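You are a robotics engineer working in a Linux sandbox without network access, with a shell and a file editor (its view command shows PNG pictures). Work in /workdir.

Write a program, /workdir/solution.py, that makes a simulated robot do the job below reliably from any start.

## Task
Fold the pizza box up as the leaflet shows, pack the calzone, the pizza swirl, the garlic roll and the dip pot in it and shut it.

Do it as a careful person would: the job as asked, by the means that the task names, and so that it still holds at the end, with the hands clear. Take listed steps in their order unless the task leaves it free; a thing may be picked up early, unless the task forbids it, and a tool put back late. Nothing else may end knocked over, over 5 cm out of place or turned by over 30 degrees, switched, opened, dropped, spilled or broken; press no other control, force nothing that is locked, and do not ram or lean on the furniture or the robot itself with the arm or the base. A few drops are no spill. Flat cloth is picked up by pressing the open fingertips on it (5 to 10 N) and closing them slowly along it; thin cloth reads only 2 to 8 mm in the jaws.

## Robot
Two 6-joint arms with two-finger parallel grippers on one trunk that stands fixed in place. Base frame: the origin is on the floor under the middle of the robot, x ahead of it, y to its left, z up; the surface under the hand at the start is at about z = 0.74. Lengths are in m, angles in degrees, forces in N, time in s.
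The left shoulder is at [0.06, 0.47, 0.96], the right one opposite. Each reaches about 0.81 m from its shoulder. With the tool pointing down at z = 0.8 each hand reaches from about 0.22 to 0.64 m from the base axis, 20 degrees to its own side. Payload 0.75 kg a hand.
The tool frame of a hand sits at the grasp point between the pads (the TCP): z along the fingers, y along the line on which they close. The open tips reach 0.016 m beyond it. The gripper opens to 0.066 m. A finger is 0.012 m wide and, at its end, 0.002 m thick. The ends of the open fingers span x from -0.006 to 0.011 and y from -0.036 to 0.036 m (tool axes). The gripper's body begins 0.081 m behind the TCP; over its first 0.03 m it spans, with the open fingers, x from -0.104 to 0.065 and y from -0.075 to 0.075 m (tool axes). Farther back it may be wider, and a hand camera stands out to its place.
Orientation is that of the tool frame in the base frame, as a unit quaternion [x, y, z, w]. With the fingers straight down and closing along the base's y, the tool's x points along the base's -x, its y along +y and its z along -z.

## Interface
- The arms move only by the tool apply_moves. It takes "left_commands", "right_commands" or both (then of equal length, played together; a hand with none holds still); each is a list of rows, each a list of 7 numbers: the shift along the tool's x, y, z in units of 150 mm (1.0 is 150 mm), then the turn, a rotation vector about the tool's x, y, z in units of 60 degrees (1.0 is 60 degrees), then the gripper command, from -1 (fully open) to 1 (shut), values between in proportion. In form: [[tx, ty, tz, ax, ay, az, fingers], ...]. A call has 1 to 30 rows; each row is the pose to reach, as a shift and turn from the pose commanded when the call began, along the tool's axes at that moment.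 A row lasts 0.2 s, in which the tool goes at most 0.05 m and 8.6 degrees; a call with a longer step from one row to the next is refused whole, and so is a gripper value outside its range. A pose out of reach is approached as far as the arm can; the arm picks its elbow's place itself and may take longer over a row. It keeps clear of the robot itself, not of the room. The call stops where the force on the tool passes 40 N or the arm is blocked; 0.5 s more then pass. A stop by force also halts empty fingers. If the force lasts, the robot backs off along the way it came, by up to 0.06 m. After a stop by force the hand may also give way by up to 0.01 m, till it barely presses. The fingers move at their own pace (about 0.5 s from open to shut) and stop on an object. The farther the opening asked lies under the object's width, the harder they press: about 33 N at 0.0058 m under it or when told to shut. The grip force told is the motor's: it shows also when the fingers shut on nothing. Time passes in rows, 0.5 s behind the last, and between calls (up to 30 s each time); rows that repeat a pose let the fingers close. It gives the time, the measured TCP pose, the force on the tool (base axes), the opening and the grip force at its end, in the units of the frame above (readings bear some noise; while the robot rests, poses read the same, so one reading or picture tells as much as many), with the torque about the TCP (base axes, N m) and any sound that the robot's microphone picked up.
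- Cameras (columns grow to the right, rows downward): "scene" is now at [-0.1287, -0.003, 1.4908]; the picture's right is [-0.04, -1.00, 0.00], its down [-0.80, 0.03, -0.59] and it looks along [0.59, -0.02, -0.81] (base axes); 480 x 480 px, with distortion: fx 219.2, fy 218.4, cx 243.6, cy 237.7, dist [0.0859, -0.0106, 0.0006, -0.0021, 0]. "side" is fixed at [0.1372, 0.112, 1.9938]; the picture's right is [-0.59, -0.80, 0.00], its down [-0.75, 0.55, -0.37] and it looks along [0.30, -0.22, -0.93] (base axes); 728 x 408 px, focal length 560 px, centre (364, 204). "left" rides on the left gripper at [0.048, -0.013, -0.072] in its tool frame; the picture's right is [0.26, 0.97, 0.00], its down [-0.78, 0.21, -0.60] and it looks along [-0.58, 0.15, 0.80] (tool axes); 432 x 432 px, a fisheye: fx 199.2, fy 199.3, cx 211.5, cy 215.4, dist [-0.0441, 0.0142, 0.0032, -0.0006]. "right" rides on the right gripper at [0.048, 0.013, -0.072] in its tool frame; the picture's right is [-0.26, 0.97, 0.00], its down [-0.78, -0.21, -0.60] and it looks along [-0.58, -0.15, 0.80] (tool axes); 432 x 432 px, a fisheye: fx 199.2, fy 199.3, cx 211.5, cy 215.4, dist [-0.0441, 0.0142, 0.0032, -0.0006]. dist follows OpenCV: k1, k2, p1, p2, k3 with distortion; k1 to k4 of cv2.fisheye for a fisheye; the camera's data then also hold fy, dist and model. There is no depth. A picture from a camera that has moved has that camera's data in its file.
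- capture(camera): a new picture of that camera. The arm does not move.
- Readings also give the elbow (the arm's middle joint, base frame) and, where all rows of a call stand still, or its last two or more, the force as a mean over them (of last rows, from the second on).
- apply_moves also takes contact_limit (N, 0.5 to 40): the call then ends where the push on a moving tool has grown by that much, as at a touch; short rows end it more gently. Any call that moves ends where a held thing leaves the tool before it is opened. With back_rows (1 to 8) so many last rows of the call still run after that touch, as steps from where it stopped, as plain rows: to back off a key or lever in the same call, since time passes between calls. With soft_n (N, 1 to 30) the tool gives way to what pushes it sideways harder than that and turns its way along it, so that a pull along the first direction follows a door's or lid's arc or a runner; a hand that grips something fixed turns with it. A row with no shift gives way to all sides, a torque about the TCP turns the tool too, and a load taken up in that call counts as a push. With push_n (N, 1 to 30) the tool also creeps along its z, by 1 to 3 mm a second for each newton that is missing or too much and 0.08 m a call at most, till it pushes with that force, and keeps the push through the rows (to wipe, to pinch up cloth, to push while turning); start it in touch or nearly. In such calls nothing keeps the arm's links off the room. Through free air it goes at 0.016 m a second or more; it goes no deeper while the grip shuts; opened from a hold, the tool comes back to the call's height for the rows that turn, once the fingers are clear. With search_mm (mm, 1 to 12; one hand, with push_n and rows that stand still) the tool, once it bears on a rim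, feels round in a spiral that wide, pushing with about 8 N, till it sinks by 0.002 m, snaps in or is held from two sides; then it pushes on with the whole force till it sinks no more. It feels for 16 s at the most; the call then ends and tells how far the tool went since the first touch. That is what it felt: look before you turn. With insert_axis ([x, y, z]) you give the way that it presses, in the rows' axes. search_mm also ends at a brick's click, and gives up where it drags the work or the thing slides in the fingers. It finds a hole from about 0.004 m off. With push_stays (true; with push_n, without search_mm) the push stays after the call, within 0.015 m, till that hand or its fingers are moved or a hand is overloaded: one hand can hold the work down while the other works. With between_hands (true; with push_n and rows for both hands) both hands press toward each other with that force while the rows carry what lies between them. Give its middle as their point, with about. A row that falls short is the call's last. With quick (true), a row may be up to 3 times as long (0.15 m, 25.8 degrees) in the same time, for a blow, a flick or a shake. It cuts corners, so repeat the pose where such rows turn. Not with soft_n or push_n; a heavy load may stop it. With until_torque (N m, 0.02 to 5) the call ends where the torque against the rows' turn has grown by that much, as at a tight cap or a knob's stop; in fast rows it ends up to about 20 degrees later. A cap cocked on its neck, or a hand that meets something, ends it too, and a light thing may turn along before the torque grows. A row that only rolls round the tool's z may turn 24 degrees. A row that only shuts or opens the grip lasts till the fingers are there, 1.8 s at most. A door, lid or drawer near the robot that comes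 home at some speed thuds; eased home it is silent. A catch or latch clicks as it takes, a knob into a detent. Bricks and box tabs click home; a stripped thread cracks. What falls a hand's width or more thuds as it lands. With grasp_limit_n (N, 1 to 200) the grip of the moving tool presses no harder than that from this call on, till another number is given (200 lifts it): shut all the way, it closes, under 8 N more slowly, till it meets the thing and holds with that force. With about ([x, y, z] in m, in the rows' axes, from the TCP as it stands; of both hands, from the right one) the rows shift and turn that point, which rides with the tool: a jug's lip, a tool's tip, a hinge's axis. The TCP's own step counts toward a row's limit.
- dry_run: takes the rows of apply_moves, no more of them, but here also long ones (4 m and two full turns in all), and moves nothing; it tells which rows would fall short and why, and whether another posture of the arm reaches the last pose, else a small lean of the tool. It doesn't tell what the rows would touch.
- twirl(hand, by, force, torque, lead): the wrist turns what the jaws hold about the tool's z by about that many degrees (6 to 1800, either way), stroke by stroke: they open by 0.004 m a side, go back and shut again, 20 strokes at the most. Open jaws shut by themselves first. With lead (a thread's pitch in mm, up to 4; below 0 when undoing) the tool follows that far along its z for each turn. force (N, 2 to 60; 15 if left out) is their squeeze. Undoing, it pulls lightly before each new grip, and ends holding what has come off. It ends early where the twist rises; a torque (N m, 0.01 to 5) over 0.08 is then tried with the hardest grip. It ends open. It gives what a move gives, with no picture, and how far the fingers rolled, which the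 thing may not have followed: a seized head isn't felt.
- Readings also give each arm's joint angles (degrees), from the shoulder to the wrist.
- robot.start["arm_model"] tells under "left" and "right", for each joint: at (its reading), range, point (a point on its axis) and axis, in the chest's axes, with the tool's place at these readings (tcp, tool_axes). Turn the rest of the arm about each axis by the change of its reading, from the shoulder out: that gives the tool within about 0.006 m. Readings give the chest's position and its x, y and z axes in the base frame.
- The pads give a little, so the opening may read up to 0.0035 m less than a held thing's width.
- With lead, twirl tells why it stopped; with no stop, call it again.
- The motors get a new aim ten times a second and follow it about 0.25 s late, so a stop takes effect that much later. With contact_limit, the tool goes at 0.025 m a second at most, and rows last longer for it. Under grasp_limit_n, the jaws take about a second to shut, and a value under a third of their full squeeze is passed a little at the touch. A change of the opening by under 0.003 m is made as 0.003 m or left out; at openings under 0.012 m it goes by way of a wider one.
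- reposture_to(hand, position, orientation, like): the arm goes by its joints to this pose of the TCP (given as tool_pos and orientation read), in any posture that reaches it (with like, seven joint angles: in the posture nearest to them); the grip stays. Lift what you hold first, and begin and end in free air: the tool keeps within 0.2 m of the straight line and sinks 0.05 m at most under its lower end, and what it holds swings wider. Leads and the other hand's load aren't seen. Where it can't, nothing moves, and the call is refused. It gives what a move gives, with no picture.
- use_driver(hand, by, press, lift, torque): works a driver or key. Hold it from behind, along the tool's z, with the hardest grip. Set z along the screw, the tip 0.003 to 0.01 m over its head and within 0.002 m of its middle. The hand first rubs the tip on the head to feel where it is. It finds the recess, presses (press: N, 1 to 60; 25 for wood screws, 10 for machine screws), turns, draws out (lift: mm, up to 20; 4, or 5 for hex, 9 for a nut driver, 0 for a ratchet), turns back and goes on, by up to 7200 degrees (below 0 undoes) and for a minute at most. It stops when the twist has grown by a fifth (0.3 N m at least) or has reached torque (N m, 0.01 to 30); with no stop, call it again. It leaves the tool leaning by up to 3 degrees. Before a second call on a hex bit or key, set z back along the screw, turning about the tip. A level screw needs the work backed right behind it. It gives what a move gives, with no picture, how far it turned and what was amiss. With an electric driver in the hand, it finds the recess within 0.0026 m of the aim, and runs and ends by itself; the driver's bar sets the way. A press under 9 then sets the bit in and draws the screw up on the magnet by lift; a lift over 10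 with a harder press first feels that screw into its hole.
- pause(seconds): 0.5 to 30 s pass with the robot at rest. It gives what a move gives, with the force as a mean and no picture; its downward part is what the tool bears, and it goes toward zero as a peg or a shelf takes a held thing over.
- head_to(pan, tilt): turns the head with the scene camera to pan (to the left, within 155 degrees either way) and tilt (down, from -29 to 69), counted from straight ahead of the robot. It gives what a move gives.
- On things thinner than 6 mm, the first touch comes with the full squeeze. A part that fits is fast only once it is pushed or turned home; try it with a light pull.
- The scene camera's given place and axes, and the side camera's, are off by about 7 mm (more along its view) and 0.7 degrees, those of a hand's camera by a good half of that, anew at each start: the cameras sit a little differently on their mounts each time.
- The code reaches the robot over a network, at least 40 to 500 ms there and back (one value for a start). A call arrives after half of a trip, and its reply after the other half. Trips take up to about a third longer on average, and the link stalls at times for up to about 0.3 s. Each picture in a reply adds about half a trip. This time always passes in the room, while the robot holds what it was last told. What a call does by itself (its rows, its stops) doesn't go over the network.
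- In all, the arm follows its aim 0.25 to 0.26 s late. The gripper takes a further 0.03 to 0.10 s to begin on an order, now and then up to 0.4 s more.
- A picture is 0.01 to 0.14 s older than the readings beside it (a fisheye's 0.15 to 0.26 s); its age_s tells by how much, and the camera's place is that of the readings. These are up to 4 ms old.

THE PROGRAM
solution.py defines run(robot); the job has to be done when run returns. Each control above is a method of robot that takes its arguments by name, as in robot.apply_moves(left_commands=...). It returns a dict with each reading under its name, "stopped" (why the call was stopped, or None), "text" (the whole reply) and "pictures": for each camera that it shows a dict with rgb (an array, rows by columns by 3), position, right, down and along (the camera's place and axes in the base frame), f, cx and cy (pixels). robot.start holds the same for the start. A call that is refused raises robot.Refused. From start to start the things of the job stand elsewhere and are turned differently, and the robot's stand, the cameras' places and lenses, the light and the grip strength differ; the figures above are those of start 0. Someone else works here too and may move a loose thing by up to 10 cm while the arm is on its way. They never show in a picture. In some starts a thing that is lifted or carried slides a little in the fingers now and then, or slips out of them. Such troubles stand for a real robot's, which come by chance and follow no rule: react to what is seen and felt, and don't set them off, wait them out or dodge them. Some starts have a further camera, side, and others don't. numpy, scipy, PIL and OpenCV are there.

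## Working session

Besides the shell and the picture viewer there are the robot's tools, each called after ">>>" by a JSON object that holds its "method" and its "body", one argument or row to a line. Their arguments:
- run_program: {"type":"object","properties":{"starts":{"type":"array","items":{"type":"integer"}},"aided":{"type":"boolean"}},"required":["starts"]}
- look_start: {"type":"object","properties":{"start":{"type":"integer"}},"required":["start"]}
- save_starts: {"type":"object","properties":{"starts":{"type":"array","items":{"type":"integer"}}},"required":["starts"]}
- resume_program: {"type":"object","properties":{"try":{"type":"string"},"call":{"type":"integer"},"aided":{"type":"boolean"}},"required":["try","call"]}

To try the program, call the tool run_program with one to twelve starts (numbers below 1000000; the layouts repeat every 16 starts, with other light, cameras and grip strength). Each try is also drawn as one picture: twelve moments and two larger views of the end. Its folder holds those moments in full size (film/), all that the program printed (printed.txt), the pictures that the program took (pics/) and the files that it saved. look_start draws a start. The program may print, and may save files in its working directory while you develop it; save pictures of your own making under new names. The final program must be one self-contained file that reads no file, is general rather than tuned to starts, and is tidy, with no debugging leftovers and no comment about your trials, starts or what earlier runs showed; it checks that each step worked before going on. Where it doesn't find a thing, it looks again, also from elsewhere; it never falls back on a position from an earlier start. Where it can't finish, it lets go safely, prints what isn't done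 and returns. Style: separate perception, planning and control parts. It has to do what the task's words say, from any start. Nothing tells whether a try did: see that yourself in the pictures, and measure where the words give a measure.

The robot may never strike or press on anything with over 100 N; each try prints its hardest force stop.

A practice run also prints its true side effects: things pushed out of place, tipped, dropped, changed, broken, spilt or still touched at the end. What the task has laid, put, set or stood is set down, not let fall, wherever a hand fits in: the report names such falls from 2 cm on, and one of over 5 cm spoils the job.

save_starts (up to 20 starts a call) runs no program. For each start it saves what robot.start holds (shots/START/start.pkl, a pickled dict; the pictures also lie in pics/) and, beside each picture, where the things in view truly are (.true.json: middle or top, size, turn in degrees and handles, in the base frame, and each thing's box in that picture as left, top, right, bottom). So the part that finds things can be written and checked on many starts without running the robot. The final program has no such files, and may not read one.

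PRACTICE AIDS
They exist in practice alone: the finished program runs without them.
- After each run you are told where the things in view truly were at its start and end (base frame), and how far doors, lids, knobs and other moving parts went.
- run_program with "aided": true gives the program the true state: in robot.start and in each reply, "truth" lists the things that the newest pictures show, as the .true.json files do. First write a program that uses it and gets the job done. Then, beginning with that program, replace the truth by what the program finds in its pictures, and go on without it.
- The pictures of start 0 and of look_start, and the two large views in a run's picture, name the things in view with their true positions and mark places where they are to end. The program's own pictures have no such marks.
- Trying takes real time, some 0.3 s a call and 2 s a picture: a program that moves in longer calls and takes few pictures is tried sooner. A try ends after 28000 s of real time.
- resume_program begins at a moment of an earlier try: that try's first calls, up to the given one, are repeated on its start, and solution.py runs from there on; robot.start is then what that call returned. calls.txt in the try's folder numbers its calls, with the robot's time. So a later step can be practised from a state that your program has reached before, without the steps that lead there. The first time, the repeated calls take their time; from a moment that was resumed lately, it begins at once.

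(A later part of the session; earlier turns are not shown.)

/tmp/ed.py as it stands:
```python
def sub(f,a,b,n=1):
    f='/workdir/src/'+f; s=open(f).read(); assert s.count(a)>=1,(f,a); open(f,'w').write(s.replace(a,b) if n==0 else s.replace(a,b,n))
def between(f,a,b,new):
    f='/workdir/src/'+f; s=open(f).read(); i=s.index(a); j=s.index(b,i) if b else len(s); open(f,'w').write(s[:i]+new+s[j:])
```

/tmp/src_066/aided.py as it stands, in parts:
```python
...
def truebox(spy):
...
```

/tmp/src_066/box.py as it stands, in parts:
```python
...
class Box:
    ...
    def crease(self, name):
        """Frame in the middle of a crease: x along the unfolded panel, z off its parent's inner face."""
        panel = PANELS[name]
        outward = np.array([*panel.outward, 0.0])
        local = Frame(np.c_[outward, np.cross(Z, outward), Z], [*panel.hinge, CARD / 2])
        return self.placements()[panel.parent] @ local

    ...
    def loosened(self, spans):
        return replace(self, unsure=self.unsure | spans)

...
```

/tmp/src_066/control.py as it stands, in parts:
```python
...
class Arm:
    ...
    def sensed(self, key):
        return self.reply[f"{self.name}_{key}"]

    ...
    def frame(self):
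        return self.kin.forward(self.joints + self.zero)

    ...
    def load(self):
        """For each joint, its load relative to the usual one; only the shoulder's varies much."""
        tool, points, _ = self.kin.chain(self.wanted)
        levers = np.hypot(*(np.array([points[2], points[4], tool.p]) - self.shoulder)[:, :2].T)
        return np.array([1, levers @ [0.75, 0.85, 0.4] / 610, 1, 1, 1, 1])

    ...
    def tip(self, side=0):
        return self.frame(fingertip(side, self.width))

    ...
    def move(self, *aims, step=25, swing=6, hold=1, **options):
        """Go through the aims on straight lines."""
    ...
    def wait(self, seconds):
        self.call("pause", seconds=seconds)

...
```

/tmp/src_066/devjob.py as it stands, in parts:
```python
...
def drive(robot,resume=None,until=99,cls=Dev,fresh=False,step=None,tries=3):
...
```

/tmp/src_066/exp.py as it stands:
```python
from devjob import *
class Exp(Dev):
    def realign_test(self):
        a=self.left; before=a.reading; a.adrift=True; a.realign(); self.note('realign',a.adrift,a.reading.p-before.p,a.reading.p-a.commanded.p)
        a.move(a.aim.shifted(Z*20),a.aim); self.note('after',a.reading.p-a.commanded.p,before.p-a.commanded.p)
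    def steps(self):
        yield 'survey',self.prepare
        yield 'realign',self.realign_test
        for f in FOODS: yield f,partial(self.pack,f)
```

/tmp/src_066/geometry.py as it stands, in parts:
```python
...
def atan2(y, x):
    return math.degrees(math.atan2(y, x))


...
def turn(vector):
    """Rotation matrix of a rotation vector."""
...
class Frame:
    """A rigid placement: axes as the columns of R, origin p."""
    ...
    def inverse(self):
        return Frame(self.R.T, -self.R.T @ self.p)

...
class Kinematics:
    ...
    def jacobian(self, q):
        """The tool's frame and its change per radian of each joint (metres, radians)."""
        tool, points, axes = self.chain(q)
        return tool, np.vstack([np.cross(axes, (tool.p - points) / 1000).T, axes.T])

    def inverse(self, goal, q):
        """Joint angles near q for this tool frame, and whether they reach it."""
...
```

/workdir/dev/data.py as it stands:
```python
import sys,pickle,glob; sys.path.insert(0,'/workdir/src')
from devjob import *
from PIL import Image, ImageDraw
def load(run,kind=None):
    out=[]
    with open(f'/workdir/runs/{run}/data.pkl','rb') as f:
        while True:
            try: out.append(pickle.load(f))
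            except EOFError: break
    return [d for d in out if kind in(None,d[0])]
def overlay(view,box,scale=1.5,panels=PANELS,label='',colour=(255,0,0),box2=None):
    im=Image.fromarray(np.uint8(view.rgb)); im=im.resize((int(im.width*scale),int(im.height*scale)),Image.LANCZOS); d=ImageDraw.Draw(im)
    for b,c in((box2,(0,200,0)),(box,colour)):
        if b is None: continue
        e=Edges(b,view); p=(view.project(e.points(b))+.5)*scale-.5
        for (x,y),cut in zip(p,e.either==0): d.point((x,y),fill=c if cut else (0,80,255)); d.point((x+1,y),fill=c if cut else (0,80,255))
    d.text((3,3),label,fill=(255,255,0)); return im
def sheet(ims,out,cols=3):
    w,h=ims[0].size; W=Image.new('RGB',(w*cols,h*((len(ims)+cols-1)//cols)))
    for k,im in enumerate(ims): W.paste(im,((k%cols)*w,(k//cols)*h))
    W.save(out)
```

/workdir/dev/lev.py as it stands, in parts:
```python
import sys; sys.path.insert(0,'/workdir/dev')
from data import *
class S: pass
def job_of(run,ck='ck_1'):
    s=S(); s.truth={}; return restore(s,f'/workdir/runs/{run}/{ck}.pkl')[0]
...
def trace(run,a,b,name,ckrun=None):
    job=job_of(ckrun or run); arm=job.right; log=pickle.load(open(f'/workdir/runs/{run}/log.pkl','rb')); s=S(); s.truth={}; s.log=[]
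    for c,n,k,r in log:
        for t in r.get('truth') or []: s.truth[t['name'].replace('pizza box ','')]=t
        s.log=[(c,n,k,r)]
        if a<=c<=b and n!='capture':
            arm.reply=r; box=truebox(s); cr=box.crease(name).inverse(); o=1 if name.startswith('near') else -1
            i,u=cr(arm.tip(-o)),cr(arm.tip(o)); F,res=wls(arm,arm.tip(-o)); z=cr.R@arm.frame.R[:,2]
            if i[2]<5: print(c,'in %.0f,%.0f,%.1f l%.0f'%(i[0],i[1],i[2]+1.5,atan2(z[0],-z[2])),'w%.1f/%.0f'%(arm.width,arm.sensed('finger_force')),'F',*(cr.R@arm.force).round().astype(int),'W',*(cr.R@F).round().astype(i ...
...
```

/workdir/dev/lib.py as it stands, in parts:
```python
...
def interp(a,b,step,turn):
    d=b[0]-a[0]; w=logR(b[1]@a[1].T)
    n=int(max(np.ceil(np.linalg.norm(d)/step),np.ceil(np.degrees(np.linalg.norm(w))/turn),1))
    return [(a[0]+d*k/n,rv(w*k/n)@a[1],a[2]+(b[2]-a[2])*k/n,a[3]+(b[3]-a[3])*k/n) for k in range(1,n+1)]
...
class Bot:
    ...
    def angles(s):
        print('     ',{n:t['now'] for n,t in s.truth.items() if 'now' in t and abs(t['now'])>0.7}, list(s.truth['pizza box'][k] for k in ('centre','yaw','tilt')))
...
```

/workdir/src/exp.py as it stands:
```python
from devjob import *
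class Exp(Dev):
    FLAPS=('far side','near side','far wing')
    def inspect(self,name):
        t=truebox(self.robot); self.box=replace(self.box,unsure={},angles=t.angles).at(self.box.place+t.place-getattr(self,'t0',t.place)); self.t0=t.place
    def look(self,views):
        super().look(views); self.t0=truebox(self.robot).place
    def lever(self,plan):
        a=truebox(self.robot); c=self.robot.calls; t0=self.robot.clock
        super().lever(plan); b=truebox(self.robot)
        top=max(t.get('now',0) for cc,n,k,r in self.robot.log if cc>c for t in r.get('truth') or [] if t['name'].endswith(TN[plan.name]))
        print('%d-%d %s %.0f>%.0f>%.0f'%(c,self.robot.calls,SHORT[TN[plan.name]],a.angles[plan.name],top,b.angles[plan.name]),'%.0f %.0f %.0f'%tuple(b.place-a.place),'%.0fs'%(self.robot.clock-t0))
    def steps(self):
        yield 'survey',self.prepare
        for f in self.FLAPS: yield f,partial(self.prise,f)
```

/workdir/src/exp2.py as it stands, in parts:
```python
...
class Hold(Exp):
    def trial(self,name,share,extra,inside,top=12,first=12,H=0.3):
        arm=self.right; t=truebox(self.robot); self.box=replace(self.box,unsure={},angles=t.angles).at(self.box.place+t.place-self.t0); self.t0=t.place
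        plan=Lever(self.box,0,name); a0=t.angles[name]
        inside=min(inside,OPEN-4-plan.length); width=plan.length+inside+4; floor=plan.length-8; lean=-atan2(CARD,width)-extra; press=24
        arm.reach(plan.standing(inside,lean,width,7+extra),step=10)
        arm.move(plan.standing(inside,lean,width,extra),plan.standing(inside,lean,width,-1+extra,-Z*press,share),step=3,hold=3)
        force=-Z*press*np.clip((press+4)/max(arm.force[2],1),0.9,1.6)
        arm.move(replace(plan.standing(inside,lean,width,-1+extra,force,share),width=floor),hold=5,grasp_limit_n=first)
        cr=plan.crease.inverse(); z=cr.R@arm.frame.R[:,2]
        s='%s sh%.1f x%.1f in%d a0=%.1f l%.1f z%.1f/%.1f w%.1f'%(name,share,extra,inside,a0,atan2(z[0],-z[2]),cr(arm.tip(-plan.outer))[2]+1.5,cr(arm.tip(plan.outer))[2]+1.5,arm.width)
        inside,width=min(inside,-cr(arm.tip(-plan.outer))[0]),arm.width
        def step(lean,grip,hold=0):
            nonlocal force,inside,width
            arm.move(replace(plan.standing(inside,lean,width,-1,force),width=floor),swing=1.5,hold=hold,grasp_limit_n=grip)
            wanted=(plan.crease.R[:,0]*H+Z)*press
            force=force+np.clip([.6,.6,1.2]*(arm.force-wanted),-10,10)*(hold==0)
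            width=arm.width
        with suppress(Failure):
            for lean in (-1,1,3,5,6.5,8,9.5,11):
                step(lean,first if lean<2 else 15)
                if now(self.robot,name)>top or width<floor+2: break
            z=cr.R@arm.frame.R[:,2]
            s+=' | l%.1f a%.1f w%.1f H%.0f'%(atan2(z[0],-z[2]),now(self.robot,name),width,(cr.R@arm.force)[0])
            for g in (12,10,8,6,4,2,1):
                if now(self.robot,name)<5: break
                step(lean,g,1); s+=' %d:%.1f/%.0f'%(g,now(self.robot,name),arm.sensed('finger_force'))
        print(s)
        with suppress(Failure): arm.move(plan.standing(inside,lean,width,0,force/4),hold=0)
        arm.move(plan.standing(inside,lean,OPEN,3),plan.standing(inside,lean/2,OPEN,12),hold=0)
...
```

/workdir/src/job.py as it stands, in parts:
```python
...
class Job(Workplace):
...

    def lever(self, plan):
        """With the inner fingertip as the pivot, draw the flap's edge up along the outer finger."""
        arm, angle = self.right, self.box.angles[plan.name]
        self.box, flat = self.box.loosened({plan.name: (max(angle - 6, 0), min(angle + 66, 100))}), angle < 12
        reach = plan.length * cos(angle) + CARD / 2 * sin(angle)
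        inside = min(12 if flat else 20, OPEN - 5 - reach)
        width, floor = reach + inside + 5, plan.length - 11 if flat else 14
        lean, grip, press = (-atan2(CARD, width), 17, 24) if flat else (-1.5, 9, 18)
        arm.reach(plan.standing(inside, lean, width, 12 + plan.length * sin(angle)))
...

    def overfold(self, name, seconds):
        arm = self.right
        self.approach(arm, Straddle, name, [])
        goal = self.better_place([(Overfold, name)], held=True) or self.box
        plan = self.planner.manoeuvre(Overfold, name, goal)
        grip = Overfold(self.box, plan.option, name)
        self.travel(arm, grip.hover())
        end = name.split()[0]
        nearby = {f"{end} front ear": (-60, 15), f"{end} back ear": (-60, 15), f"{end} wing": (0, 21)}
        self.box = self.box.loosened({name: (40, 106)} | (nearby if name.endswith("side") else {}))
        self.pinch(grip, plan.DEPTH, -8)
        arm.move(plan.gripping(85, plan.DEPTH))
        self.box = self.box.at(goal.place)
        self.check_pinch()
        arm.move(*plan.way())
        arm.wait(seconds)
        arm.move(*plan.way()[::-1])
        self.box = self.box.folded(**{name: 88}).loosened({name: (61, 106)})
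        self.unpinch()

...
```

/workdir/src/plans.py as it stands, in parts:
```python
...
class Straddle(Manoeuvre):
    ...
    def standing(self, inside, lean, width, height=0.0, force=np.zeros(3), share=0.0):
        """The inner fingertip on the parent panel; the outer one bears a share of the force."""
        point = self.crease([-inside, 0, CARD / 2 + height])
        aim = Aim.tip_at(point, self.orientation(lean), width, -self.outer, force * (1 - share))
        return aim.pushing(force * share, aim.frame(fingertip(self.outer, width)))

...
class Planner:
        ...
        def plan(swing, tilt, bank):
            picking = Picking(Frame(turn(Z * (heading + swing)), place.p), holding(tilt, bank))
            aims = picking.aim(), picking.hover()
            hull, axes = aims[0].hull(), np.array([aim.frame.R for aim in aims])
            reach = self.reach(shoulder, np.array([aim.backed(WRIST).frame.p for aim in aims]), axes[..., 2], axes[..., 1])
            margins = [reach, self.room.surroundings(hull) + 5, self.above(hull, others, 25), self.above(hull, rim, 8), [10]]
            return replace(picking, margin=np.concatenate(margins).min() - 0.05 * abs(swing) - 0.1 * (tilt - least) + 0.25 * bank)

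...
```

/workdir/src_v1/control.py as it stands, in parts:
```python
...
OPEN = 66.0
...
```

>>> {"method": "resume_program", "body": {
  "try": "066_start0",
  "call": 69,
  "aided": true
}}

```text
start 0: the program ran to its end; ended at 336 s after 106 calls; force stops 0; side effects: none; picture: runs/068_start0/film.png
truly, at the start (base frame, m): pizza box middle [0.423, -0.202, 0.741], turned -170.0 degrees; calzone middle [0.406, 0.088, 0.762], turned -84.0 degrees; pizza box inside top [0.424, -0.204, 0.743], turned -170.0 degrees; pizza swirl middle [0.486, 0.088, 0.76], turned -50.0 degrees; garlic roll middle [0.566, 0.088, 0.762], turned -90.0 degrees; dip pot middle [0.644, 0.089, 0.762], turned -80.0 degrees; pizza box right side middle [0.309, -0.221, 0.741], turned to 0.0 degrees (shut 90.0, open 0.0); pizza box right back ear middle [0.33, -0.34, 0.741], turned to 0.0 degrees (shut 90.0, open 0.0); pizza box right front ear middle [0.289, -0.101, 0.741], turned to -0.0 degrees (shut 90.0, open 0.0); pizza box back wall middle [0.444, -0.321, 0.741], turned to -0.0 degrees (shut 90.0, open 0.0); pizza box front wall middle [0.403, -0.083, 0.741], turned to -0.0 degrees (shut 90.0, open 0.0); pizza box wall top middle [0.399, -0.056, 0.741], turned to -0.0 degrees (shut 90.0, open 0.0); pizza box left side middle [0.538, -0.183, 0.741], turned to 0.0 degrees (shut 90.0, open 0.0); pizza box inner wall middle [0.394, -0.03, 0.741], turned to 0.0 degrees (shut 90.0, open 0.0); pizza box left back ear middle [0.557, -0.302, 0.741], turned to 0.0 degrees (shut 90.0, open 0.0); pizza box left front ear middle [0.517, -0.062, 0.741], turned to -0.0 degrees (shut 90.0, open 0.0)
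truly, at the end (base frame, m): pizza box middle [0.385, -0.214, 0.741], turned -166.0 degrees; calzone middle [0.406, 0.088, 0.762], turned -84.0 degrees; pizza box inside top [0.386, -0.215, 0.743], turned -166.0 degrees; pizza swirl middle [0.486, 0.088, 0.76], turned -50.0 degrees; garlic roll middle [0.566, 0.088, 0.762], turned -90.0 degrees; dip pot middle [0.644, 0.089, 0.762], turned -80.0 degrees; pizza box right lid wing middle [0.341, -0.472, 0.742], turned to 0.0 degrees (shut 90.0, open 0.0); pizza box lid middle [0.443, -0.443, 0.741], turned to 0.0 degrees (shut 90.0, open 0.0); pizza box right back ear middle [0.303, -0.358, 0.742], turned to 0.0 degrees (shut 90.0, open 0.0); pizza box lid flap middle [0.47, -0.551, 0.741], turned to -0.0 degrees (shut 90.0, open 0.0); pizza box back wall middle [0.415, -0.331, 0.741], turned to -0.0 degrees (shut 90.0, open 0.0); pizza box left lid wing middle [0.546, -0.42, 0.742], turned to 0.0 degrees (shut 90.0, open 0.0); folded class t-shirt middle [0.526, 0.273, 0.791], turned -90.0 degrees; pizza box right side middle [0.273, -0.242, 0.742], turned to 0.1 degrees (shut 90.0, open 0.0); folded class t-shirt middle [0.528, 0.28, 0.771], turned -89.0 degrees; pizza box left back ear middle [0.527, -0.302, 0.742], turned to 0.3 degrees (shut 90.0, open 0.0)
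truly, parts that move: pizza box right side turns from 90 (shut) to 0 (open) degrees: 0 at the start, 0 to 0.1 on the way, 0.1 at the end; pizza box right back ear turns from 90 (shut) to 0 (open) degrees: 0 at the start, 0 to 0.1 on the way, 0 at the end; pizza box right front ear turns from 90 (shut) to 0 (open) degrees: -0 at the start, -0 to 0.2 on the way, 0.1 at the end; pizza box back wall turns from 90 (shut) to 0 (open) degrees: -0 at the start, -0 to 0.1 on the way, -0 at the end; pizza box front wall turns from 90 (shut) to 0 (open) degrees: -0 at the start, -0 to 0.2 on the way, 0 at the end; pizza box wall top turns from 90 (shut) to 0 (open) degrees: -0 at the start, -0 to -0 on the way, -0 at the end; pizza box left side turns from 90 (shut) to 0 (open) degrees: 0 at the start, 0 to 13.8 on the way, 0.1 at the end; pizza box inner wall turns from 90 (shut) to 0 (open) degrees: 0 at the start, 0 to 0 on the way, -0 at the end
far side sh0.3 x0.0 in13 a0=0.0 l-2.6 z1.1/-1.7 w60.7 | l8.2 a13.8 w59.7 H9 12:13.8/12 10:13.8/10 8:13.7/10 6:13.7/6 4:13.6/4 2:13.3/4 1:0.1/1
far side sh0.6 x0.0 in13 a0=0.1 l-2.6 z1.1/-1.8 w64.5 | l7.4 a0.1 w39.0 H11
far side sh0.6 x1.5 in13 a0=0.1 l-2.9 z1.3/-1.6 w56.8 | l4.8 a0.8 w42.0 H0
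far side sh0.9 x1.5 in13 a0=0.8 l-3.1 z1.4/-1.6 w57.0 | l2.0 a0.6 w39.3 H14
far side sh0.0 x-1.0 in13 a0=0.6 l-1.4 z1.2/-0.3 w61.7 | l9.5 a0.2 w38.5 H15
far side sh0.3 x0.0 in13 a0=0.2 l-2.5 z1.0/-1.6 w59.0 | l8.2 a13.6 w58.0 H10 12:13.7/13 10:13.8/11 8:13.8/10 6:13.8/7 4:0.1/2
far side sh0.6 x1.5 in13 a0=0.1 l-3.2 z1.6/-1.3 w52.2 | l8.3 a12.5 w51.5 H8 12:12.6/13 10:12.6/10 8:12.7/10 6:12.7/7 4:12.4/4 2:12.3/4 1:12.2/4
175 t335 END test  |  box 385 -214 741 yaw 14 tilt 0
wall 169
```

```bash
cd /workdir; python dev/lev.py 068_start0 72 175 'far side' 066_start0 | cut -d' ' -f1,3-14
```

```text
76 -13,-2,1.5 l-2 w66.0/0 F 3 2 21 W 4 4 20 a0
77 -13,-2,1.1 l-3 w60.7/10 F -1 1 29 W 0 1 31 a0
78 -13,-2,1.3 l-0 w60.5/10 F 5 4 18 W 3 3 20 a3
79 -13,-2,1.5 l1 w60.5/10 F 9 -2 22 W 7 -2 21 a5
80 -13,-2,1.6 l3 w60.2/13 F 8 1 24 W 5 1 24 a8
81 -13,-2,1.5 l5 w60.0/16 F 11 0 23 W 8 0 23 a10
82 -13,-1,1.4 l7 w60.0/16 F 8 0 25 W 5 0 25 a12
83 -13,-2,1.6 l8 w59.7/15 F 9 -1 24 W 6 -2 25 a14
84 -13,-2,1.6 l8 w59.7/12 F -5 -5 23 W -5 -5 24 a14
85 -13,-2,1.6 l8 w59.7/10 F -5 -4 23 W -4 -4 23 a14
86 -13,-2,1.6 l8 w59.7/10 F -4 -4 23 W -5 -4 23 a14
87 -13,-2,1.6 l8 w59.7/6 F -5 -4 23 W -5 -3 24 a14
88 -13,-2,1.6 l8 w60.0/4 F -4 -4 23 W -4 -4 23 a14
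89 -13,-2,1.6 l8 w60.0/4 F -5 -5 25 W -5 -5 25 a13
90 -12,-1,1.5 l8 w56.0/1 F -4 -4 26 W -3 -3 27 a0
91 -13,-1,2.0 l8 w55.5/0 F 6 2 2 W 6 2 2 a0
96 -15,-3,1.3 l-3 w65.5/0 F 0 0 21 W 3 1 16 a0
97 -15,-2,1.1 l-3 w64.5/6 F 2 1 26 W 3 0 24 a0
98 -15,-2,1.3 l-0 w62.2/9 F 4 3 18 W 2 2 20 a2
99 -15,-2,1.2 l2 w62.0/8 F 10 -1 21 W 8 -1 20 a4
100 -15,-3,1.4 l3 w62.0/13 F 9 1 24 W 7 1 24 a7
101 -14,-3,1.4 l5 w61.5/16 F 9 1 25 W 6 1 26 a9
102 -14,-2,1.6 l6 w53.5/0 F 2 -4 25 W 1 -4 25 a0
103 -15,-3,1.8 l7 w39.0/0 F 11 3 19 W 10 3 19 a0
104 -15,-3,1.9 l8 w39.8/0 F 13 5 1 W 12 4 2 a0
108 -12,-2,2.7 l-4 w65.0/0 F 1 1 20 W 6 2 16 a0
109 -5,-2,1.3 l-3 w56.8/7 F 7 3 25 W 12 4 22 a0
110 -6,-1,1.2 l-1 w52.7/6 F 3 3 20 W 1 2 21 a1
111 -6,-1,1.5 l1 w52.5/5 F 13 0 19 W 11 -1 18 a4
112 -5,-1,1.4 l3 w52.5/12 F 8 1 27 W 6 1 27 a6
113 -6,-1,1.2 l5 w42.0/2 F 0 -3 25 W 0 -3 25 a1
114 -6,-1,1.9 l5 w41.0/0 F 11 4 -1 W 11 4 0 a1
117 -12,-2,2.8 l-4 w65.5/0 F 3 2 18 W 9 3 12 a1
118 -4,-2,1.4 l-3 w57.0/4 F 4 1 23 W 12 3 15 a1
119 -5,-2,1.3 l-1 w52.0/4 F 3 2 22 W 1 2 23 a1
120 -5,-2,1.5 l1 w42.3/2 F 2 -2 27 W 0 -2 27 a1
121 -4,-2,1.5 l2 w39.3/0 F 14 2 17 W 13 1 17 a1
122 -5,-2,1.6 l3 w40.3/0 F 6 1 1 W 5 1 1 a1
126 -15,-2,1.3 l-1 w66.0/0 F -3 -1 23 W -5 -3 24 a1
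127 -15,-1,1.2 l-1 w61.7/10 F -7 -2 29 W -8 -2 29 a1
128 -14,-1,1.5 l-0 w61.7/9 F 5 3 15 W 4 2 16 a2
129 -15,-1,1.6 l2 w61.5/10 F 9 0 21 W 6 -1 20 a5
130 -14,-1,1.6 l4 w61.2/13 F 9 0 22 W 7 0 22 a7
131 -15,-2,1.6 l5 w61.0/16 F 9 0 24 W 7 -1 25 a10
132 -15,-1,1.4 l7 w61.0/16 F 9 2 22 W 6 1 23 a12
133 -14,-2,1.4 l8 w44.2/2 F 1 -4 28 W -1 -4 29 a0
134 -14,-2,2.0 l9 w38.5/0 F 15 3 17 W 13 2 19 a0
135 -14,-2,2.1 l10 w39.8/0 F 10 4 1 W 9 3 1 a0
140 -12,-4,1.5 l-2 w66.0/1 F 5 1 19 W 4 1 20 a0
141 -12,-4,1.0 l-2 w59.0/10 F 0 0 31 W -2 -1 33 a0
142 -12,-4,1.3 l-0 w58.7/10 F 4 2 20 W 2 2 22 a3
143 -12,-4,1.5 l2 w58.5/10 F 8 -1 23 W 6 -2 23 a5
144 -12,-4,1.6 l3 w58.5/13 F 10 1 20 W 8 1 21 a7
145 -12,-4,1.6 l6 w58.3/16 F 2 -3 25 W 1 -3 25 a10
146 -12,-4,1.6 l7 w58.0/16 F 16 4 20 W 13 3 21 a11
147 -11,-4,1.6 l8 w58.0/15 F 10 1 26 W 7 0 28 a14
148 -11,-4,1.6 l8 w58.0/13 F 5 -2 26 W 2 -3 27 a14
149 -11,-4,1.6 l8 w58.0/11 F 2 -2 26 W 0 -3 25 a14
150 -11,-4,1.7 l8 w58.0/10 F 1 -3 26 W -1 -3 27 a14
151 -11,-4,1.6 l9 w58.0/7 F 4 -2 26 W 3 -2 28 a14
152 -11,-4,1.8 l8 w44.2/2 F -1 -2 27 W -6 -4 28 a0
153 -12,-4,2.1 l8 w44.0/0 F 11 3 0 W 9 3 1 a0
156 -14,-3,3.4 l-4 w65.0/0 F -10 -3 21 W -5 -1 17 a0
157 -5,-3,1.6 l-3 w52.2/10 F 1 0 23 W 4 1 21 a0
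158 -5,-3,1.3 l-1 w52.0/10 F 5 3 16 W 3 2 18 a3
159 -5,-3,1.4 l2 w52.0/10 F 9 -1 24 W 7 -2 24 a5
160 -5,-3,1.4 l3 w51.7/13 F 9 2 23 W 7 1 23 a7
161 -5,-3,1.7 l5 w51.7/13 F 10 -1 24 W 7 -1 25 a9
162 -5,-3,1.4 l7 w51.5/16 F 7 1 24 W 5 0 26 a11
163 -5,-3,1.8 l8 w51.5/16 F 8 1 21 W 6 0 23 a12
164 -5,-2,1.7 l8 w51.5/13 F 3 -2 25 W 2 -3 27 a13
165 -5,-2,1.7 l8 w51.5/10 F 6 -1 25 W 5 -3 27 a13
166 -5,-2,1.6 l9 w51.5/10 F 7 -1 25 W 5 -3 27 a13
167 -4,-2,1.7 l9 w51.5/7 F 7 -1 25 W 5 -2 27 a13
168 -5,-2,1.8 l9 w51.5/4 F 8 -1 25 W 5 -3 27 a12
169 -5,-2,1.7 l9 w51.5/4 F 7 -1 25 W 5 -2 26 a12
170 -5,-2,1.7 l9 w51.5/4 F 6 -1 25 W 5 -3 27 a12
171 -5,-3,2.6 l8 w52.0/0 F -2 -1 2 W -1 -1 2 a0
```

```bash
cd /workdir; cat > dev/hh.py <<'EOF'
import sys; sys.path.insert(0,'/workdir/dev')
from lev import *
def hs(run,a,b,name,ckrun=None):
    job=job_of(ckrun or run); arm=job.right; log=pickle.load(open(f'/workdir/runs/{run}/log.pkl','rb')); s=S(); s.truth={}; s.log=[]; out=''
    for c,n,k,r in log:
        for t in r.get('truth') or []: s.truth[t['name'].replace('pizza box ','')]=t
        s.log=[(c,n,k,r)]
        if a<=c<=b and n!='capture':
            arm.reply=r; box=truebox(s); cr=box.crease(name).inverse(); o=1 if name.startswith('near') else -1
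            if k.get('grasp_limit_n',200)<30:
                A=box.angles[name]; L=PANELS[name].length
                u=cr(arm.tip(o))-cr(arm.tip(-o)); l=atan2(u[2],u[0]); R=cr.R@arm.frame.R
                out+=' %.0f:%.1f'%(A,L*sin(A)-u[2]) if A>1.5 or not out else ' x'
                if len(out)<9: out='%d yaw%.1f roll%.1f'%(c,atan2(u[1],u[0]),atan2(R[1,2],-R[2,2]))+out
            elif out: print(out[:150]); out=''
hs(sys.argv[1],int(sys.argv[2]),int(sys.argv[3]),sys.argv[4],*sys.argv[5:])
EOF
python dev/hh.py 068_start0 72 175 'far side' 066_start0; echo;  python dev/hh.py 067_start0 72 120 'far side' 066_start0; for s in 13 14 4; do echo; python dev/hh.py 066_start$s 72 170 'far side'; done; echo; python dev/hh.py 063_start19 770 900 'far wing' 061_start19
```

```text
77 yaw-0.0 roll-0.2 0:3.0 3:2.9 5:2.8 8:3.0 10:3.0 12:2.9 14:2.9 14:2.7 14:2.7 14:2.7 14:2.7 14:2.5 13:2.3 x
97 yaw0.2 roll0.2 0:3.0 2:2.0 4:2.0 7:2.0 9:2.0 x x
109 yaw0.3 roll0.4 0:3.0 x 4:1.7 6:1.8 x
118 yaw-0.2 roll0.7 1:3.7 x x x
127 yaw1.1 roll-0.6 1:2.0 2:2.0 5:2.1 7:2.2 10:2.2 12:2.2 x x
141 yaw0.3 roll-0.7 0:2.7 3:2.9 5:2.8 7:2.9 10:2.8 11:2.9 14:3.0 14:2.9 14:2.9 14:2.9 14:2.7 x
157 yaw-0.3 roll0.3 0:3.0 3:2.9 5:2.9 7:3.0 9:3.0 11:2.9 12:3.0 13:3.0 13:3.0 13:3.0 13:3.0 12:2.7 12:2.6 12:2.5

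80 yaw-0.0 roll-0.1 0:3.0 4:3.0 7:3.0 10:3.0 13:3.1 16:2.6 x
101 yaw-0.3 roll-0.2 1:3.7 6:4.0 8:3.7 10:3.8 13:3.8 17:3.9 19:3.7 23:3.7 23:3.8 26:3.8 31:3.9 34:3.9 38:4.1 41:4.0 44:4.0 48:4.0

81 yaw0.4 roll-0.5 0:2.8 4:3.0 7:3.0 10:2.9 12:2.9 14:2.9 x
108 yaw0.5 roll-0.2 0:3.1 4:3.1 7:3.1 10:3.1 12:3.2 14:2.7 16:2.6 2:-9.1
143 yaw0.3 roll-0.3 2:4.1 6:4.3 9:4.3 12:4.4 14:4.5 16:4.5 19:4.6 21:4.6 24:4.7 27:4.7 30:4.9 27:3.6 30:3.5

80 yaw0.1 roll0.3 0:2.4 4:2.5 7:2.6 9:2.7 10:2.4 12:2.4 13:2.5 15:2.4 16:2.3 x
108 yaw-0.0 roll-0.0 0:3.1 4:3.3 8:3.4 10:3.3 12:3.2 13:3.3 15:3.3 17:3.3 19:3.4 21:3.3 23:3.3 25:2.9 29:3.1
150 yaw-0.0 roll-0.1 11:12.4 16:12.5 19:12.5 21:12.6 23:12.5 25:12.6 27:12.7 29:12.6 31:12.7 33:12.7 37:12.6 38:12.3 17:-6.4

80 yaw0.1 roll-0.4 0:2.9 4:2.9 7:3.0 10:3.0 12:2.9 14:2.9 16:2.5 19:2.6 3:-8.3
108 yaw0.1 roll-0.1 4:5.9 7:5.9 10:6.0 13:6.1 15:5.9 18:6.1 21:6.2 23:6.1 25:6.0 27:6.4 29:6.0 31:6.1 34:6.1
149 yaw1.2 roll-1.0 15:13.4 17:13.8 22:14.1 27:15.3 30:15.5 34:15.3 37:15.3 37:15.4 40:15.3

772 yaw-0.3 roll0.4 -0:1.5 x
782 yaw0.1 roll-0.0 0:3.3 5:3.3 9:3.2 12:3.2 15:3.1 x
797 yaw0.0 roll-0.0 0:3.5 6:3.6 9:3.5 12:3.5 16:3.6 x x
813 yaw-0.1 roll0.1 1:3.8 6:3.8 10:3.8 13:3.8 16:3.9 20:3.8
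826 yaw-0.9 roll0.1 4:5.7 8:5.8 12:5.8 16:5.8 18:5.8
837 yaw0.4 roll-0.1 4:6.0 8:6.1 13:6.5 17:6.6 20:6.6
870 yaw-0.7 roll0.4 5:6.4 9:6.4 13:6.3 16:6.4 19:6.5
884 yaw0.6 roll-0.2 5:6.6 10:6.6 14:6.5 18:6.6
```

```bash
cd /workdir; python dev/hh.py 061_start19 60 200 'far side' | head -5;  echo; python dev/hh.py 062_start19 770 945 'far wing' 061_start19; python dev/strokes.py 061 -f | cut -c1-420
```

```text
80 yaw0.6 roll-0.6 0:3.3
113 yaw0.4 roll-0.5 0:2.8
143 yaw0.3 roll-0.2 0:3.4
184 yaw0.2 roll-0.2 2:5.0

772 yaw-0.1 roll0.1 0:2.8 3:3.0 7:2.9 10:2.8 x x x
788 yaw-0.4 roll-0.0 -0:3.0 4:2.9 7:2.9 11:3.0 x
802 yaw-0.3 roll0.2 0:3.2 3:3.1 5:2.9 9:2.9 12:2.6 x x
818 yaw0.4 roll0.1 0:3.4 4:3.3 x
850 yaw-0.6 roll-0.1 0:3.4 4:3.4 9:3.4 12:3.4 x
864 yaw-0.6 roll0.1 0:3.3 4:3.2 6:2.2 x
877 yaw0.4 roll-0.0 1:3.9 6:3.9 8:3.6 11:3.5 14:3.5 x
890 yaw-0.3 roll0.1 0:3.2 3:3.2 5:2.5 7:2.6 10:2.5 12:2.4 x
925 yaw0.8 roll-0.2 0:3.3 4:3.1 5:2.8 8:2.6 10:2.7 14:2.7 x
061_start19 
061_start24 
061_start26 
061_start27 
061_start29 
061_start30 
```

```bash
cd /workdir; python dev/strokes.py 066 | grep -o "[^|]*UP[^|]*"; python dev/strokes.py 066 | tr '|' '\n' | wc -l; python dev/strokes.py 067;  python dev/lev.py 063_start19 813 850 'far wing' 061_start19 | cut -d' ' -f1,3-14
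```

```text
79
067_start0 fS@80 0>16>1 SLIP d5/0 | fS@101 1>48>24 d27/0 | fS@129 24>86>49 d6/0 | fS@159 50>134>79 d4/0 | nS@201 0>48>24 d52/-1 UP53 | nS@231 24>75>40 d10/0
813 -18,1,0.8 l-3 w60.1/9 F 2 -3 18 W 3 -2 12 a1
814 -18,1,0.8 l0 w59.7/9 F 8 0 17 W 8 0 21 a6
815 -18,1,0.5 l3 w59.4/16 F 13 3 24 W 11 2 25 a10
816 -18,1,0.5 l5 w59.1/15 F 15 3 22 W 13 2 22 a13
817 -20,-0,0.8 l7 w58.7/14 F 16 3 22 W 14 1 24 a16
818 -17,2,0.8 l9 w58.4/16 F 16 3 21 W 14 2 24 a20
819 -9,2,4.2 l8 w57.8/0 F -6 -4 3 W -5 -3 1 a4
825 -22,-0,1.0 l-3 w64.0/0 F -2 0 19 W 1 1 17 a4
826 -20,-0,1.1 l-3 w60.4/9 F 3 -2 17 W 7 0 13 a4
827 -20,-1,0.8 l-0 w60.1/9 F 8 3 13 W 7 2 18 a8
828 -16,-1,1.0 l3 w56.4/18 F 10 2 23 W 9 1 24 a12
829 -15,-0,0.8 l5 w56.1/17 F 15 4 19 W 13 2 20 a16
830 -15,-0,0.7 l7 w55.8/19 F 13 3 22 W 12 2 23 a18
831 -6,-0,5.0 l5 w55.8/0 F -6 -4 2 W -5 -4 2 a4
836 -20,-1,0.8 l-3 w63.7/0 F 2 0 20 W 2 0 24 a4
837 -20,-1,0.8 l-3 w60.7/9 F 3 -3 20 W 5 -3 13 a4
838 -20,-1,0.8 l-0 w60.4/10 F 9 2 18 W 7 1 20 a8
839 -15,-0,0.7 l2 w55.8/23 F 11 3 28 W 10 2 28 a13
840 -15,-2,0.7 l5 w55.4/22 F 15 3 23 W 14 2 23 a17
841 -15,-1,0.9 l7 w55.4/21 F 16 3 24 W 14 2 26 a20
842 -16,-1,1.4 l7 w65.0/0 F 2 0 3 W 1 0 4 a5
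```

```bash
cd /workdir; cat > /tmp/e2.py <<'EOF'
exec(open('/tmp/ed.py').read())
between('job.py','    def lever(self, plan):','    def overfold(self','''    GRIP = 16

    def lever(self, plan):
        """With the inner fingertip as the pivot, draw the flap's edge up on the outer one.

        The jaws of a low flap shut only so far that the inner fingertip cannot be driven into the crease.
        """
        arm, angle = self.right, self.box.angles[plan.name]
        self.box, flat = self.box.loosened({plan.name: (max(angle - 9, 0), min(angle + 66, 100))}), angle < 12
        reach = plan.length * cos(angle) + CARD / 2 * sin(angle)
        inside = min(20, OPEN - 3.5 - reach)
        width, floor = min(reach + inside + 5, OPEN), reach - 2 if angle < 24 else 14
        lean, grip, press, share = (-atan2(CARD, width), self.GRIP, 24, 0.3) if flat else (-1.5, 11, 20, 0)
        arm.reach(plan.standing(inside, lean, width, 12 + plan.length * sin(angle)))
        arm.reach(plan.standing(inside, lean, width, 6), step=10)
        arm.move(plan.standing(inside, lean, width), plan.standing(inside, lean, width, -1, -Z * press, share), step=3, hold=3)
        force = -Z * press * np.clip((press + 4) / max(arm.force[2], 1), 0.9, 1.6)
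        arm.move(replace(plan.standing(inside, lean, width, -1, force, share), width=floor), hold=5, grasp_limit_n=12)
        inside, width = min(inside, -plan.crease.inverse()(arm.tip(-plan.outer))[0]), arm.width
        with suppress(Failure):
            for lean in plan.LEANS:
                arm.move(replace(plan.standing(inside, lean, width, -1, force), width=floor), swing=1.5 if flat else 2.5,
                         hold=0, grasp_limit_n=float(np.interp(lean, [0, 4, 10, 24, 48], [12, grip, grip, 8, 6])))
                wanted = (plan.crease.R[:, 0] * 0.5 + Z) * press
                force += np.clip([0.6, 0.6, 1.2] * (arm.force - wanted), -10, 10)
                inside, width = inside - (width - arm.width) / 2, arm.width
                if width < floor + 0.8:
                    break
            else:
                arm.wait(4)
        with suppress(Failure):
            arm.move(plan.standing(inside, lean, width, 0, force / 4), hold=0)
        inside, width = inside + 3, min(OPEN, max(width + 14, 40))
        with suppress(Failure):
            arm.move(plan.standing(inside, lean, width, 2), hold=2)
        arm.move(plan.standing(inside, lean, width, 10), plan.standing(inside, lean / 2, width, 22 + plan.length), hold=0)

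''')
EOF
python /tmp/e2.py
cat > solution.py <<'EOF'
import sys; sys.path.insert(0,'/workdir/src')
from exp import *
def run(robot): drive(robot,resume='066_start0/ck_1.pkl',cls=Exp,tries=1)
EOF
```

```text
(no output)
```

>>> {"method": "resume_program", "body": {
  "try": "066_start0",
  "call": 69,
  "aided": true
}}

```text
start 0: the program ran to its end; ended at 259 s after 57 calls; force stops 0; side effects: pizza box is still touched; pizza box lid is still touched; pizza box right dust is still touched; picture: runs/069_start0/film.png
truly, at the start (base frame, m): pizza box middle [0.423, -0.202, 0.741], turned -170.0 degrees; calzone middle [0.406, 0.088, 0.762], turned -84.0 degrees; pizza box inside top [0.424, -0.204, 0.743], turned -170.0 degrees; pizza swirl middle [0.486, 0.088, 0.76], turned -50.0 degrees; garlic roll middle [0.566, 0.088, 0.762], turned -90.0 degrees; dip pot middle [0.644, 0.089, 0.762], turned -80.0 degrees; pizza box right side middle [0.309, -0.221, 0.741], turned to 0.0 degrees (shut 90.0, open 0.0); pizza box right back ear middle [0.33, -0.34, 0.741], turned to 0.0 degrees (shut 90.0, open 0.0); pizza box right front ear middle [0.289, -0.101, 0.741], turned to -0.0 degrees (shut 90.0, open 0.0); pizza box back wall middle [0.444, -0.321, 0.741], turned to -0.0 degrees (shut 90.0, open 0.0); pizza box front wall middle [0.403, -0.083, 0.741], turned to -0.0 degrees (shut 90.0, open 0.0); pizza box wall top middle [0.399, -0.056, 0.741], turned to -0.0 degrees (shut 90.0, open 0.0); pizza box left side middle [0.538, -0.183, 0.741], turned to 0.0 degrees (shut 90.0, open 0.0); pizza box inner wall middle [0.394, -0.03, 0.741], turned to 0.0 degrees (shut 90.0, open 0.0); pizza box left back ear middle [0.557, -0.302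, 0.741], turned to 0.0 degrees (shut 90.0, open 0.0); pizza box left front ear middle [0.517, -0.062, 0.741], turned to -0.0 degrees (shut 90.0, open 0.0)
truly, at the end (base frame, m): pizza box middle [0.32, -0.422, 1.088], turned 107.0 degrees; calzone middle [0.406, 0.088, 0.762], turned -84.0 degrees; pizza box inside top [0.318, -0.423, 1.089], turned 107.0 degrees; pizza swirl middle [0.486, 0.088, 0.76], turned -50.0 degrees; garlic roll middle [0.566, 0.088, 0.762], turned -90.0 degrees; dip pot middle [0.644, 0.089, 0.762], turned -80.0 degrees; pizza box left side middle [0.334, -0.48, 0.994], turned to 34.3 degrees (shut 90.0, open 0.0); pizza box left front ear middle [0.455, -0.471, 1.006], turned to -0.0 degrees (shut 90.0, open 0.0); pizza box left back ear middle [0.215, -0.489, 0.981], turned to 0.1 degrees (shut 90.0, open 0.0); pizza box front wall middle [0.439, -0.413, 1.101], turned to 0.1 degrees (shut 90.0, open 0.0); pizza box back wall middle [0.201, -0.436, 1.079], turned to 14.9 degrees (shut 90.0, open 0.0); pizza box wall top middle [0.467, -0.411, 1.104], turned to -0.0 degrees (shut 90.0, open 0.0); pizza box inner wall middle [0.493, -0.409, 1.107], turned to -0.0 degrees (shut 90.0, open 0.0); pizza box right side middle [0.305, -0.374, 1.193], turned to 0.1 degrees (shut 90.0, open 0.0); pizza box right front ear middle [0.427, -0.365, 1.205], turned to 0.0 degrees (shut 90.0, open 0.0); pizza box right back ear middle [0.186, -0.383, 1.18], turned to 0.6 degrees (shut 90.0, open 0.0)
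truly, parts that move: pizza box right side turns from 90 (shut) to 0 (open) degrees: 0 at the start, 0 to 0.1 on the way, 0.1 at the end; pizza box right back ear turns from 90 (shut) to 0 (open) degrees: 0 at the start, 0 to 0.6 on the way, 0.6 at the end; pizza box right front ear turns from 90 (shut) to 0 (open) degrees: -0 at the start, -0 to -0 on the way, 0 at the end; pizza box back wall turns from 90 (shut) to 0 (open) degrees: -0 at the start, -2.2 to 14.9 on the way, 14.9 at the end; pizza box front wall turns from 90 (shut) to 0 (open) degrees: -0 at the start, -0 to 0.2 on the way, 0.1 at the end; pizza box wall top turns from 90 (shut) to 0 (open) degrees: -0 at the start, -0 to -0 on the way, -0 at the end; pizza box left side turns from 90 (shut) to 0 (open) degrees: 0 at the start, 0 to 62.8 on the way, 34.3 at the end; pizza box inner wall turns from 90 (shut) to 0 (open) degrees: 0 at the start, 0 to 0 on the way, -0 at the end
72-89 fS 0>17>3 0 1 -0 30s
92-119 fS 3>63>34 10 -4 2 53s
FAIL far side 126 the box is not where it was look
126 t258 END far side  | BW=15 fS=34 box 320 -422 1088 yaw -73 tilt 65
wall 96
```

```bash
cd /workdir; python dev/lev.py 069_start0 108 119 'far side' 066_start0; python dev/log.py 069_start0 114 126 fS; ls runs/069_start0/pics runs/069_start0/film
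```

```text
108 in -16,-2,1.9 l19 w60.5/9 F 13 1 24 W 9 -1 34 a31 423 -200 8
109 in -15,-3,2.1 l23 w59.7/7 F 13 1 24 W 8 -1 37 a36 422 -199 8
110 in -15,-2,2.2 l27 w59.0/6 F 10 0 25 W 3 -3 40 a41 422 -199 8
111 in -15,-2,2.4 l31 w58.0/6 F 6 -2 22 W 1 -4 38 a46 422 -199 8
112 in -15,-2,2.8 l34 w57.0/5 F 9 1 25 W 2 -2 46 a51 422 -199 8
113 in -14,-1,2.7 l38 w56.0/4 F 10 -2 27 W 7 -4 39 a54 422 -199 8
114 in -15,-1,2.6 l41 w55.3/4 F 6 -4 35 W 10 -2 35 a59 422 -199 8
115 in -15,-1,2.7 l45 w54.5/6 F 7 -3 32 W 10 -1 29 a63 422 -199 8
116 in -14,-1,2.6 l45 w54.5/5 F 6 -3 33 W 9 -2 30 a63 421 -199 8
117 in -15,-1,3.1 l47 w56.8/0 F 2 0 4 W 1 0 5 a34 422 -204 11
118 in -15,-2,4.4 l47 w65.5/0 F 3 2 -7 W 2 3 -6 a34 421 -204 12
114 r3 506,-186,33 F7,-3,35 w55/4 c-42,0,-54 fS=59 box=422,-199,741,y8,t0 
115 r3 503,-186,34 F7,-2,32 w54/6 c-39,-6,-55 fS=63 
116 pause4 box=421,-199,741,y8,t0 
117 r2 502,-185,35 F1,1,4 w57/0 c-3,2,-7 fS=34 box=422,-204,742,y11,t0 
118 r3 504,-184,39 F2,3,-7 w66/0 c5,3,10 box=421,-204,744,y12,t1 
119 r8 521,-183,102 F-9,-6,1 w66/0 c5,2,1 box=433,-205,849,y11,t30 
120 r6 534,-182,119 F-14,-8,-1 w66/0 c5,1,2 box=464,-204,907,y14,t60 
121 pause0.5 box=465,-203,908,y15,t60 
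123 r4 535,-182,119 F-8,-5,0 w66/0 c2,2,1 
124 r6 534,-182,209 F-17,-11,-4 w66/0 c3,2,1 box=462,-204,997,y14,t58 
125 r22 334,-488,296 F8,-2,1 w65/0 c-2,1,0 box=320,-422,1089,y-73,t65 
runs/069_start0/film:
00_146s.png
01_150s.png
02_160s.png
03_170s.png
04_180s.png
05_190s.png
06_211s.png
07_223s.png
08_237s.png
09_250s.png
10_258s.png
11_259s.png

runs/069_start0/pics:
093_scene.json
093_scene.png
096_right.json
096_right.png
120_right.json
120_right.png
154_right.json
154_right.png
159_scene.json
159_scene.png
```

View /workdir/runs/069_start0/film.png

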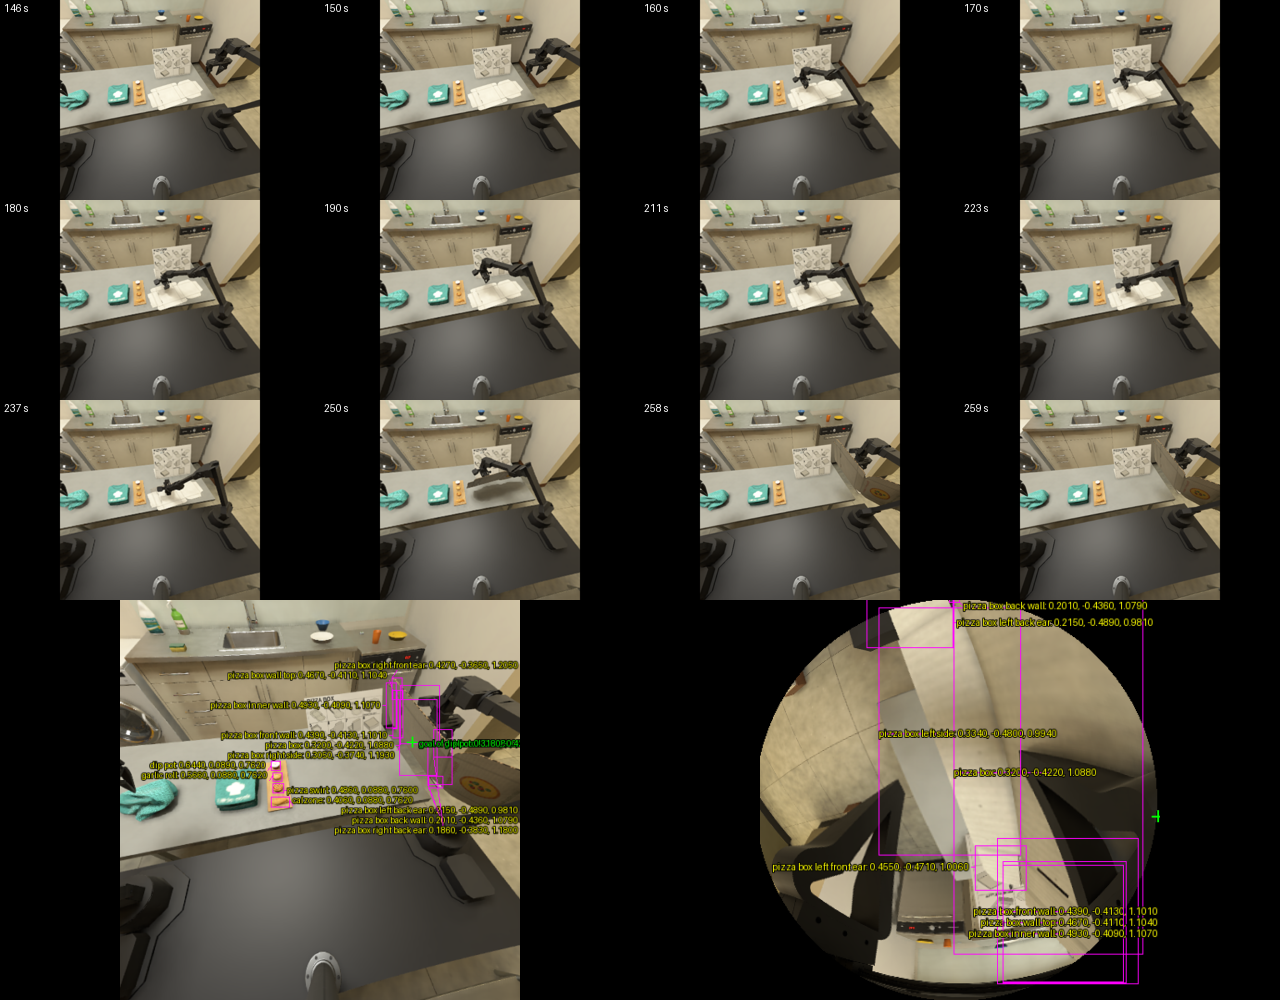

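```bash
cd /workdir; cat > dev/tq.py <<'EOF'
import sys; sys.path.insert(0,'/workdir/dev')
from lev import *
def rd(r,h): return Frame(Rotation.from_quat(r[h+'_orientation']).as_matrix(),1000*np.array(r[h+'_tool_pos']))
def table(run,ck):
    job=job_of(ck); arm=job.right; log=pickle.load(open(f'/workdir/runs/{run}/log.pkl','rb')); C=arm.commanded if ck!=run else rd(log[0][3],'right'); out=[]; last=None
    for c,n,k,r in log:
        if 'right_commands' not in k: continue
        w=np.array(k['right_commands'][-1]); C=rd(r,'right') if r.get('stopped') else C@Frame(turn(60*w[3:6]),150*w[:3])
        arm.reply=r; q=arm.joints; qc=arm.kin.inverse(C,q)[0]; J=arm.kin.jacobian(q)[1]
        tau=J.T@np.r_[arm.sensed('ft_force'),arm.sensed('torque')]
        out.append((c,qc-q,tau,q-(q if last is None else last),np.array(arm.sensed('ft_force')))); last=q
    return out
if __name__=='__main__':
    np.set_printoptions(precision=2)
    for run in ('067_start0','069_start0'):
        T=table(run,'066_start0'); d=np.array([t[1] for t in T]); tau=np.array([t[2] for t in T])
        for j in range(6):
            A=np.c_[np.radians(d[:,j]),np.ones(len(d))]; p=np.linalg.lstsq(A,-tau[:,j],rcond=None)[0]; print(j,p,np.std(A@p+tau[:,j]).round(2),end=' | ')
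        print()
    for c,dq,tau,mv,F in T:
        if 94<=c<=118 and c%2==0 or c in(99,101): print(c,dq[[1,2,4]],tau[[1,2,4]],mv[[1,2,4]],F.round())
EOF
python dev/tq.py
```

```text
0 [71.17  0.06] 0.37 | 1 [209.82   2.22] 2.3 | 2 [237.65  -1.97] 1.6 | 3 [50.98  0.32] 0.56 | 4 [121.04   0.74] 1.73 | 5 [13.75 -0.  ] 0.15 | 
0 [70.9  -0.01] 0.39 | 1 [236.64   2.15] 2.96 | 2 [234.33  -1.97] 2.09 | 3 [66.16  0.36] 0.44 | 4 [42.7   0.37] 2.31 | 5 [20.11  0.02] 0.13 | 
94 [-1.87  1.13 -0.78] [ 0.06 -2.97 -2.87] [-0.08  0.05 -0.05] [12.  7. -5.]
96 [ 0.11  0.72 -0.24] [-1.58 -0.91 -0.08] [ 1.08 -0.08 -0.57] [1. 0. 3.]
98 [-1.65  0.86 -0.5 ] [-0.01 -3.94 -3.59] [-0.19  0.27 -0.8 ] [16.  9. -6.]
99 [ 2.06  1.99 -1.34] [-10.28  -1.99   2.6 ] [ 0.87  0.02 -0.25] [-13.  -8.  23.]
100 [ 2.47  2.41 -1.42] [-16.33  -8.89  -0.12] [ 0.07 -0.16 -0.06] [ 6.  3. 29.]
101 [ 0.82  2.18 -1.56] [-8.56 -5.59 -0.79] [-2.46  4.54 -4.58] [ 6.  4. 14.]
102 [ 1.81  2.73 -0.84] [-12.78  -8.68  -1.62] [-2.05  3.94 -4.24] [13.  1. 21.]
104 [ 2.53  2.77 -0.43] [-15.34 -10.42  -1.99] [-1.91  3.79 -4.41] [13.  1. 26.]
106 [ 2.37  3.02 -0.35] [-14.46 -10.69  -2.54] [-1.61  3.41 -4.15] [14.  3. 24.]
108 [ 2.44  2.87 -0.34] [-14.12 -10.59  -2.63] [-1.22  2.92 -3.83] [13.  3. 24.]
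110 [2.79 2.53 0.28] [-13.93  -9.81  -1.9 ] [-1.38  4.04 -5.17] [10.  1. 25.]
112 [ 3.32  3.12 -0.66] [-13.94  -9.96  -0.37] [-0.64  3.01 -2.  ] [ 9.  2. 25.]
114 [ 4.27  3.2  -1.52] [-18.17 -10.87   2.84] [-0.09  2.46  0.95] [ 7. -3. 35.]
118 [-0.97  0.04  0.3 ] [ 3.38  0.88 -0.85] [-0.46  0.05  0.06] [ 2.  4. -8.]
```

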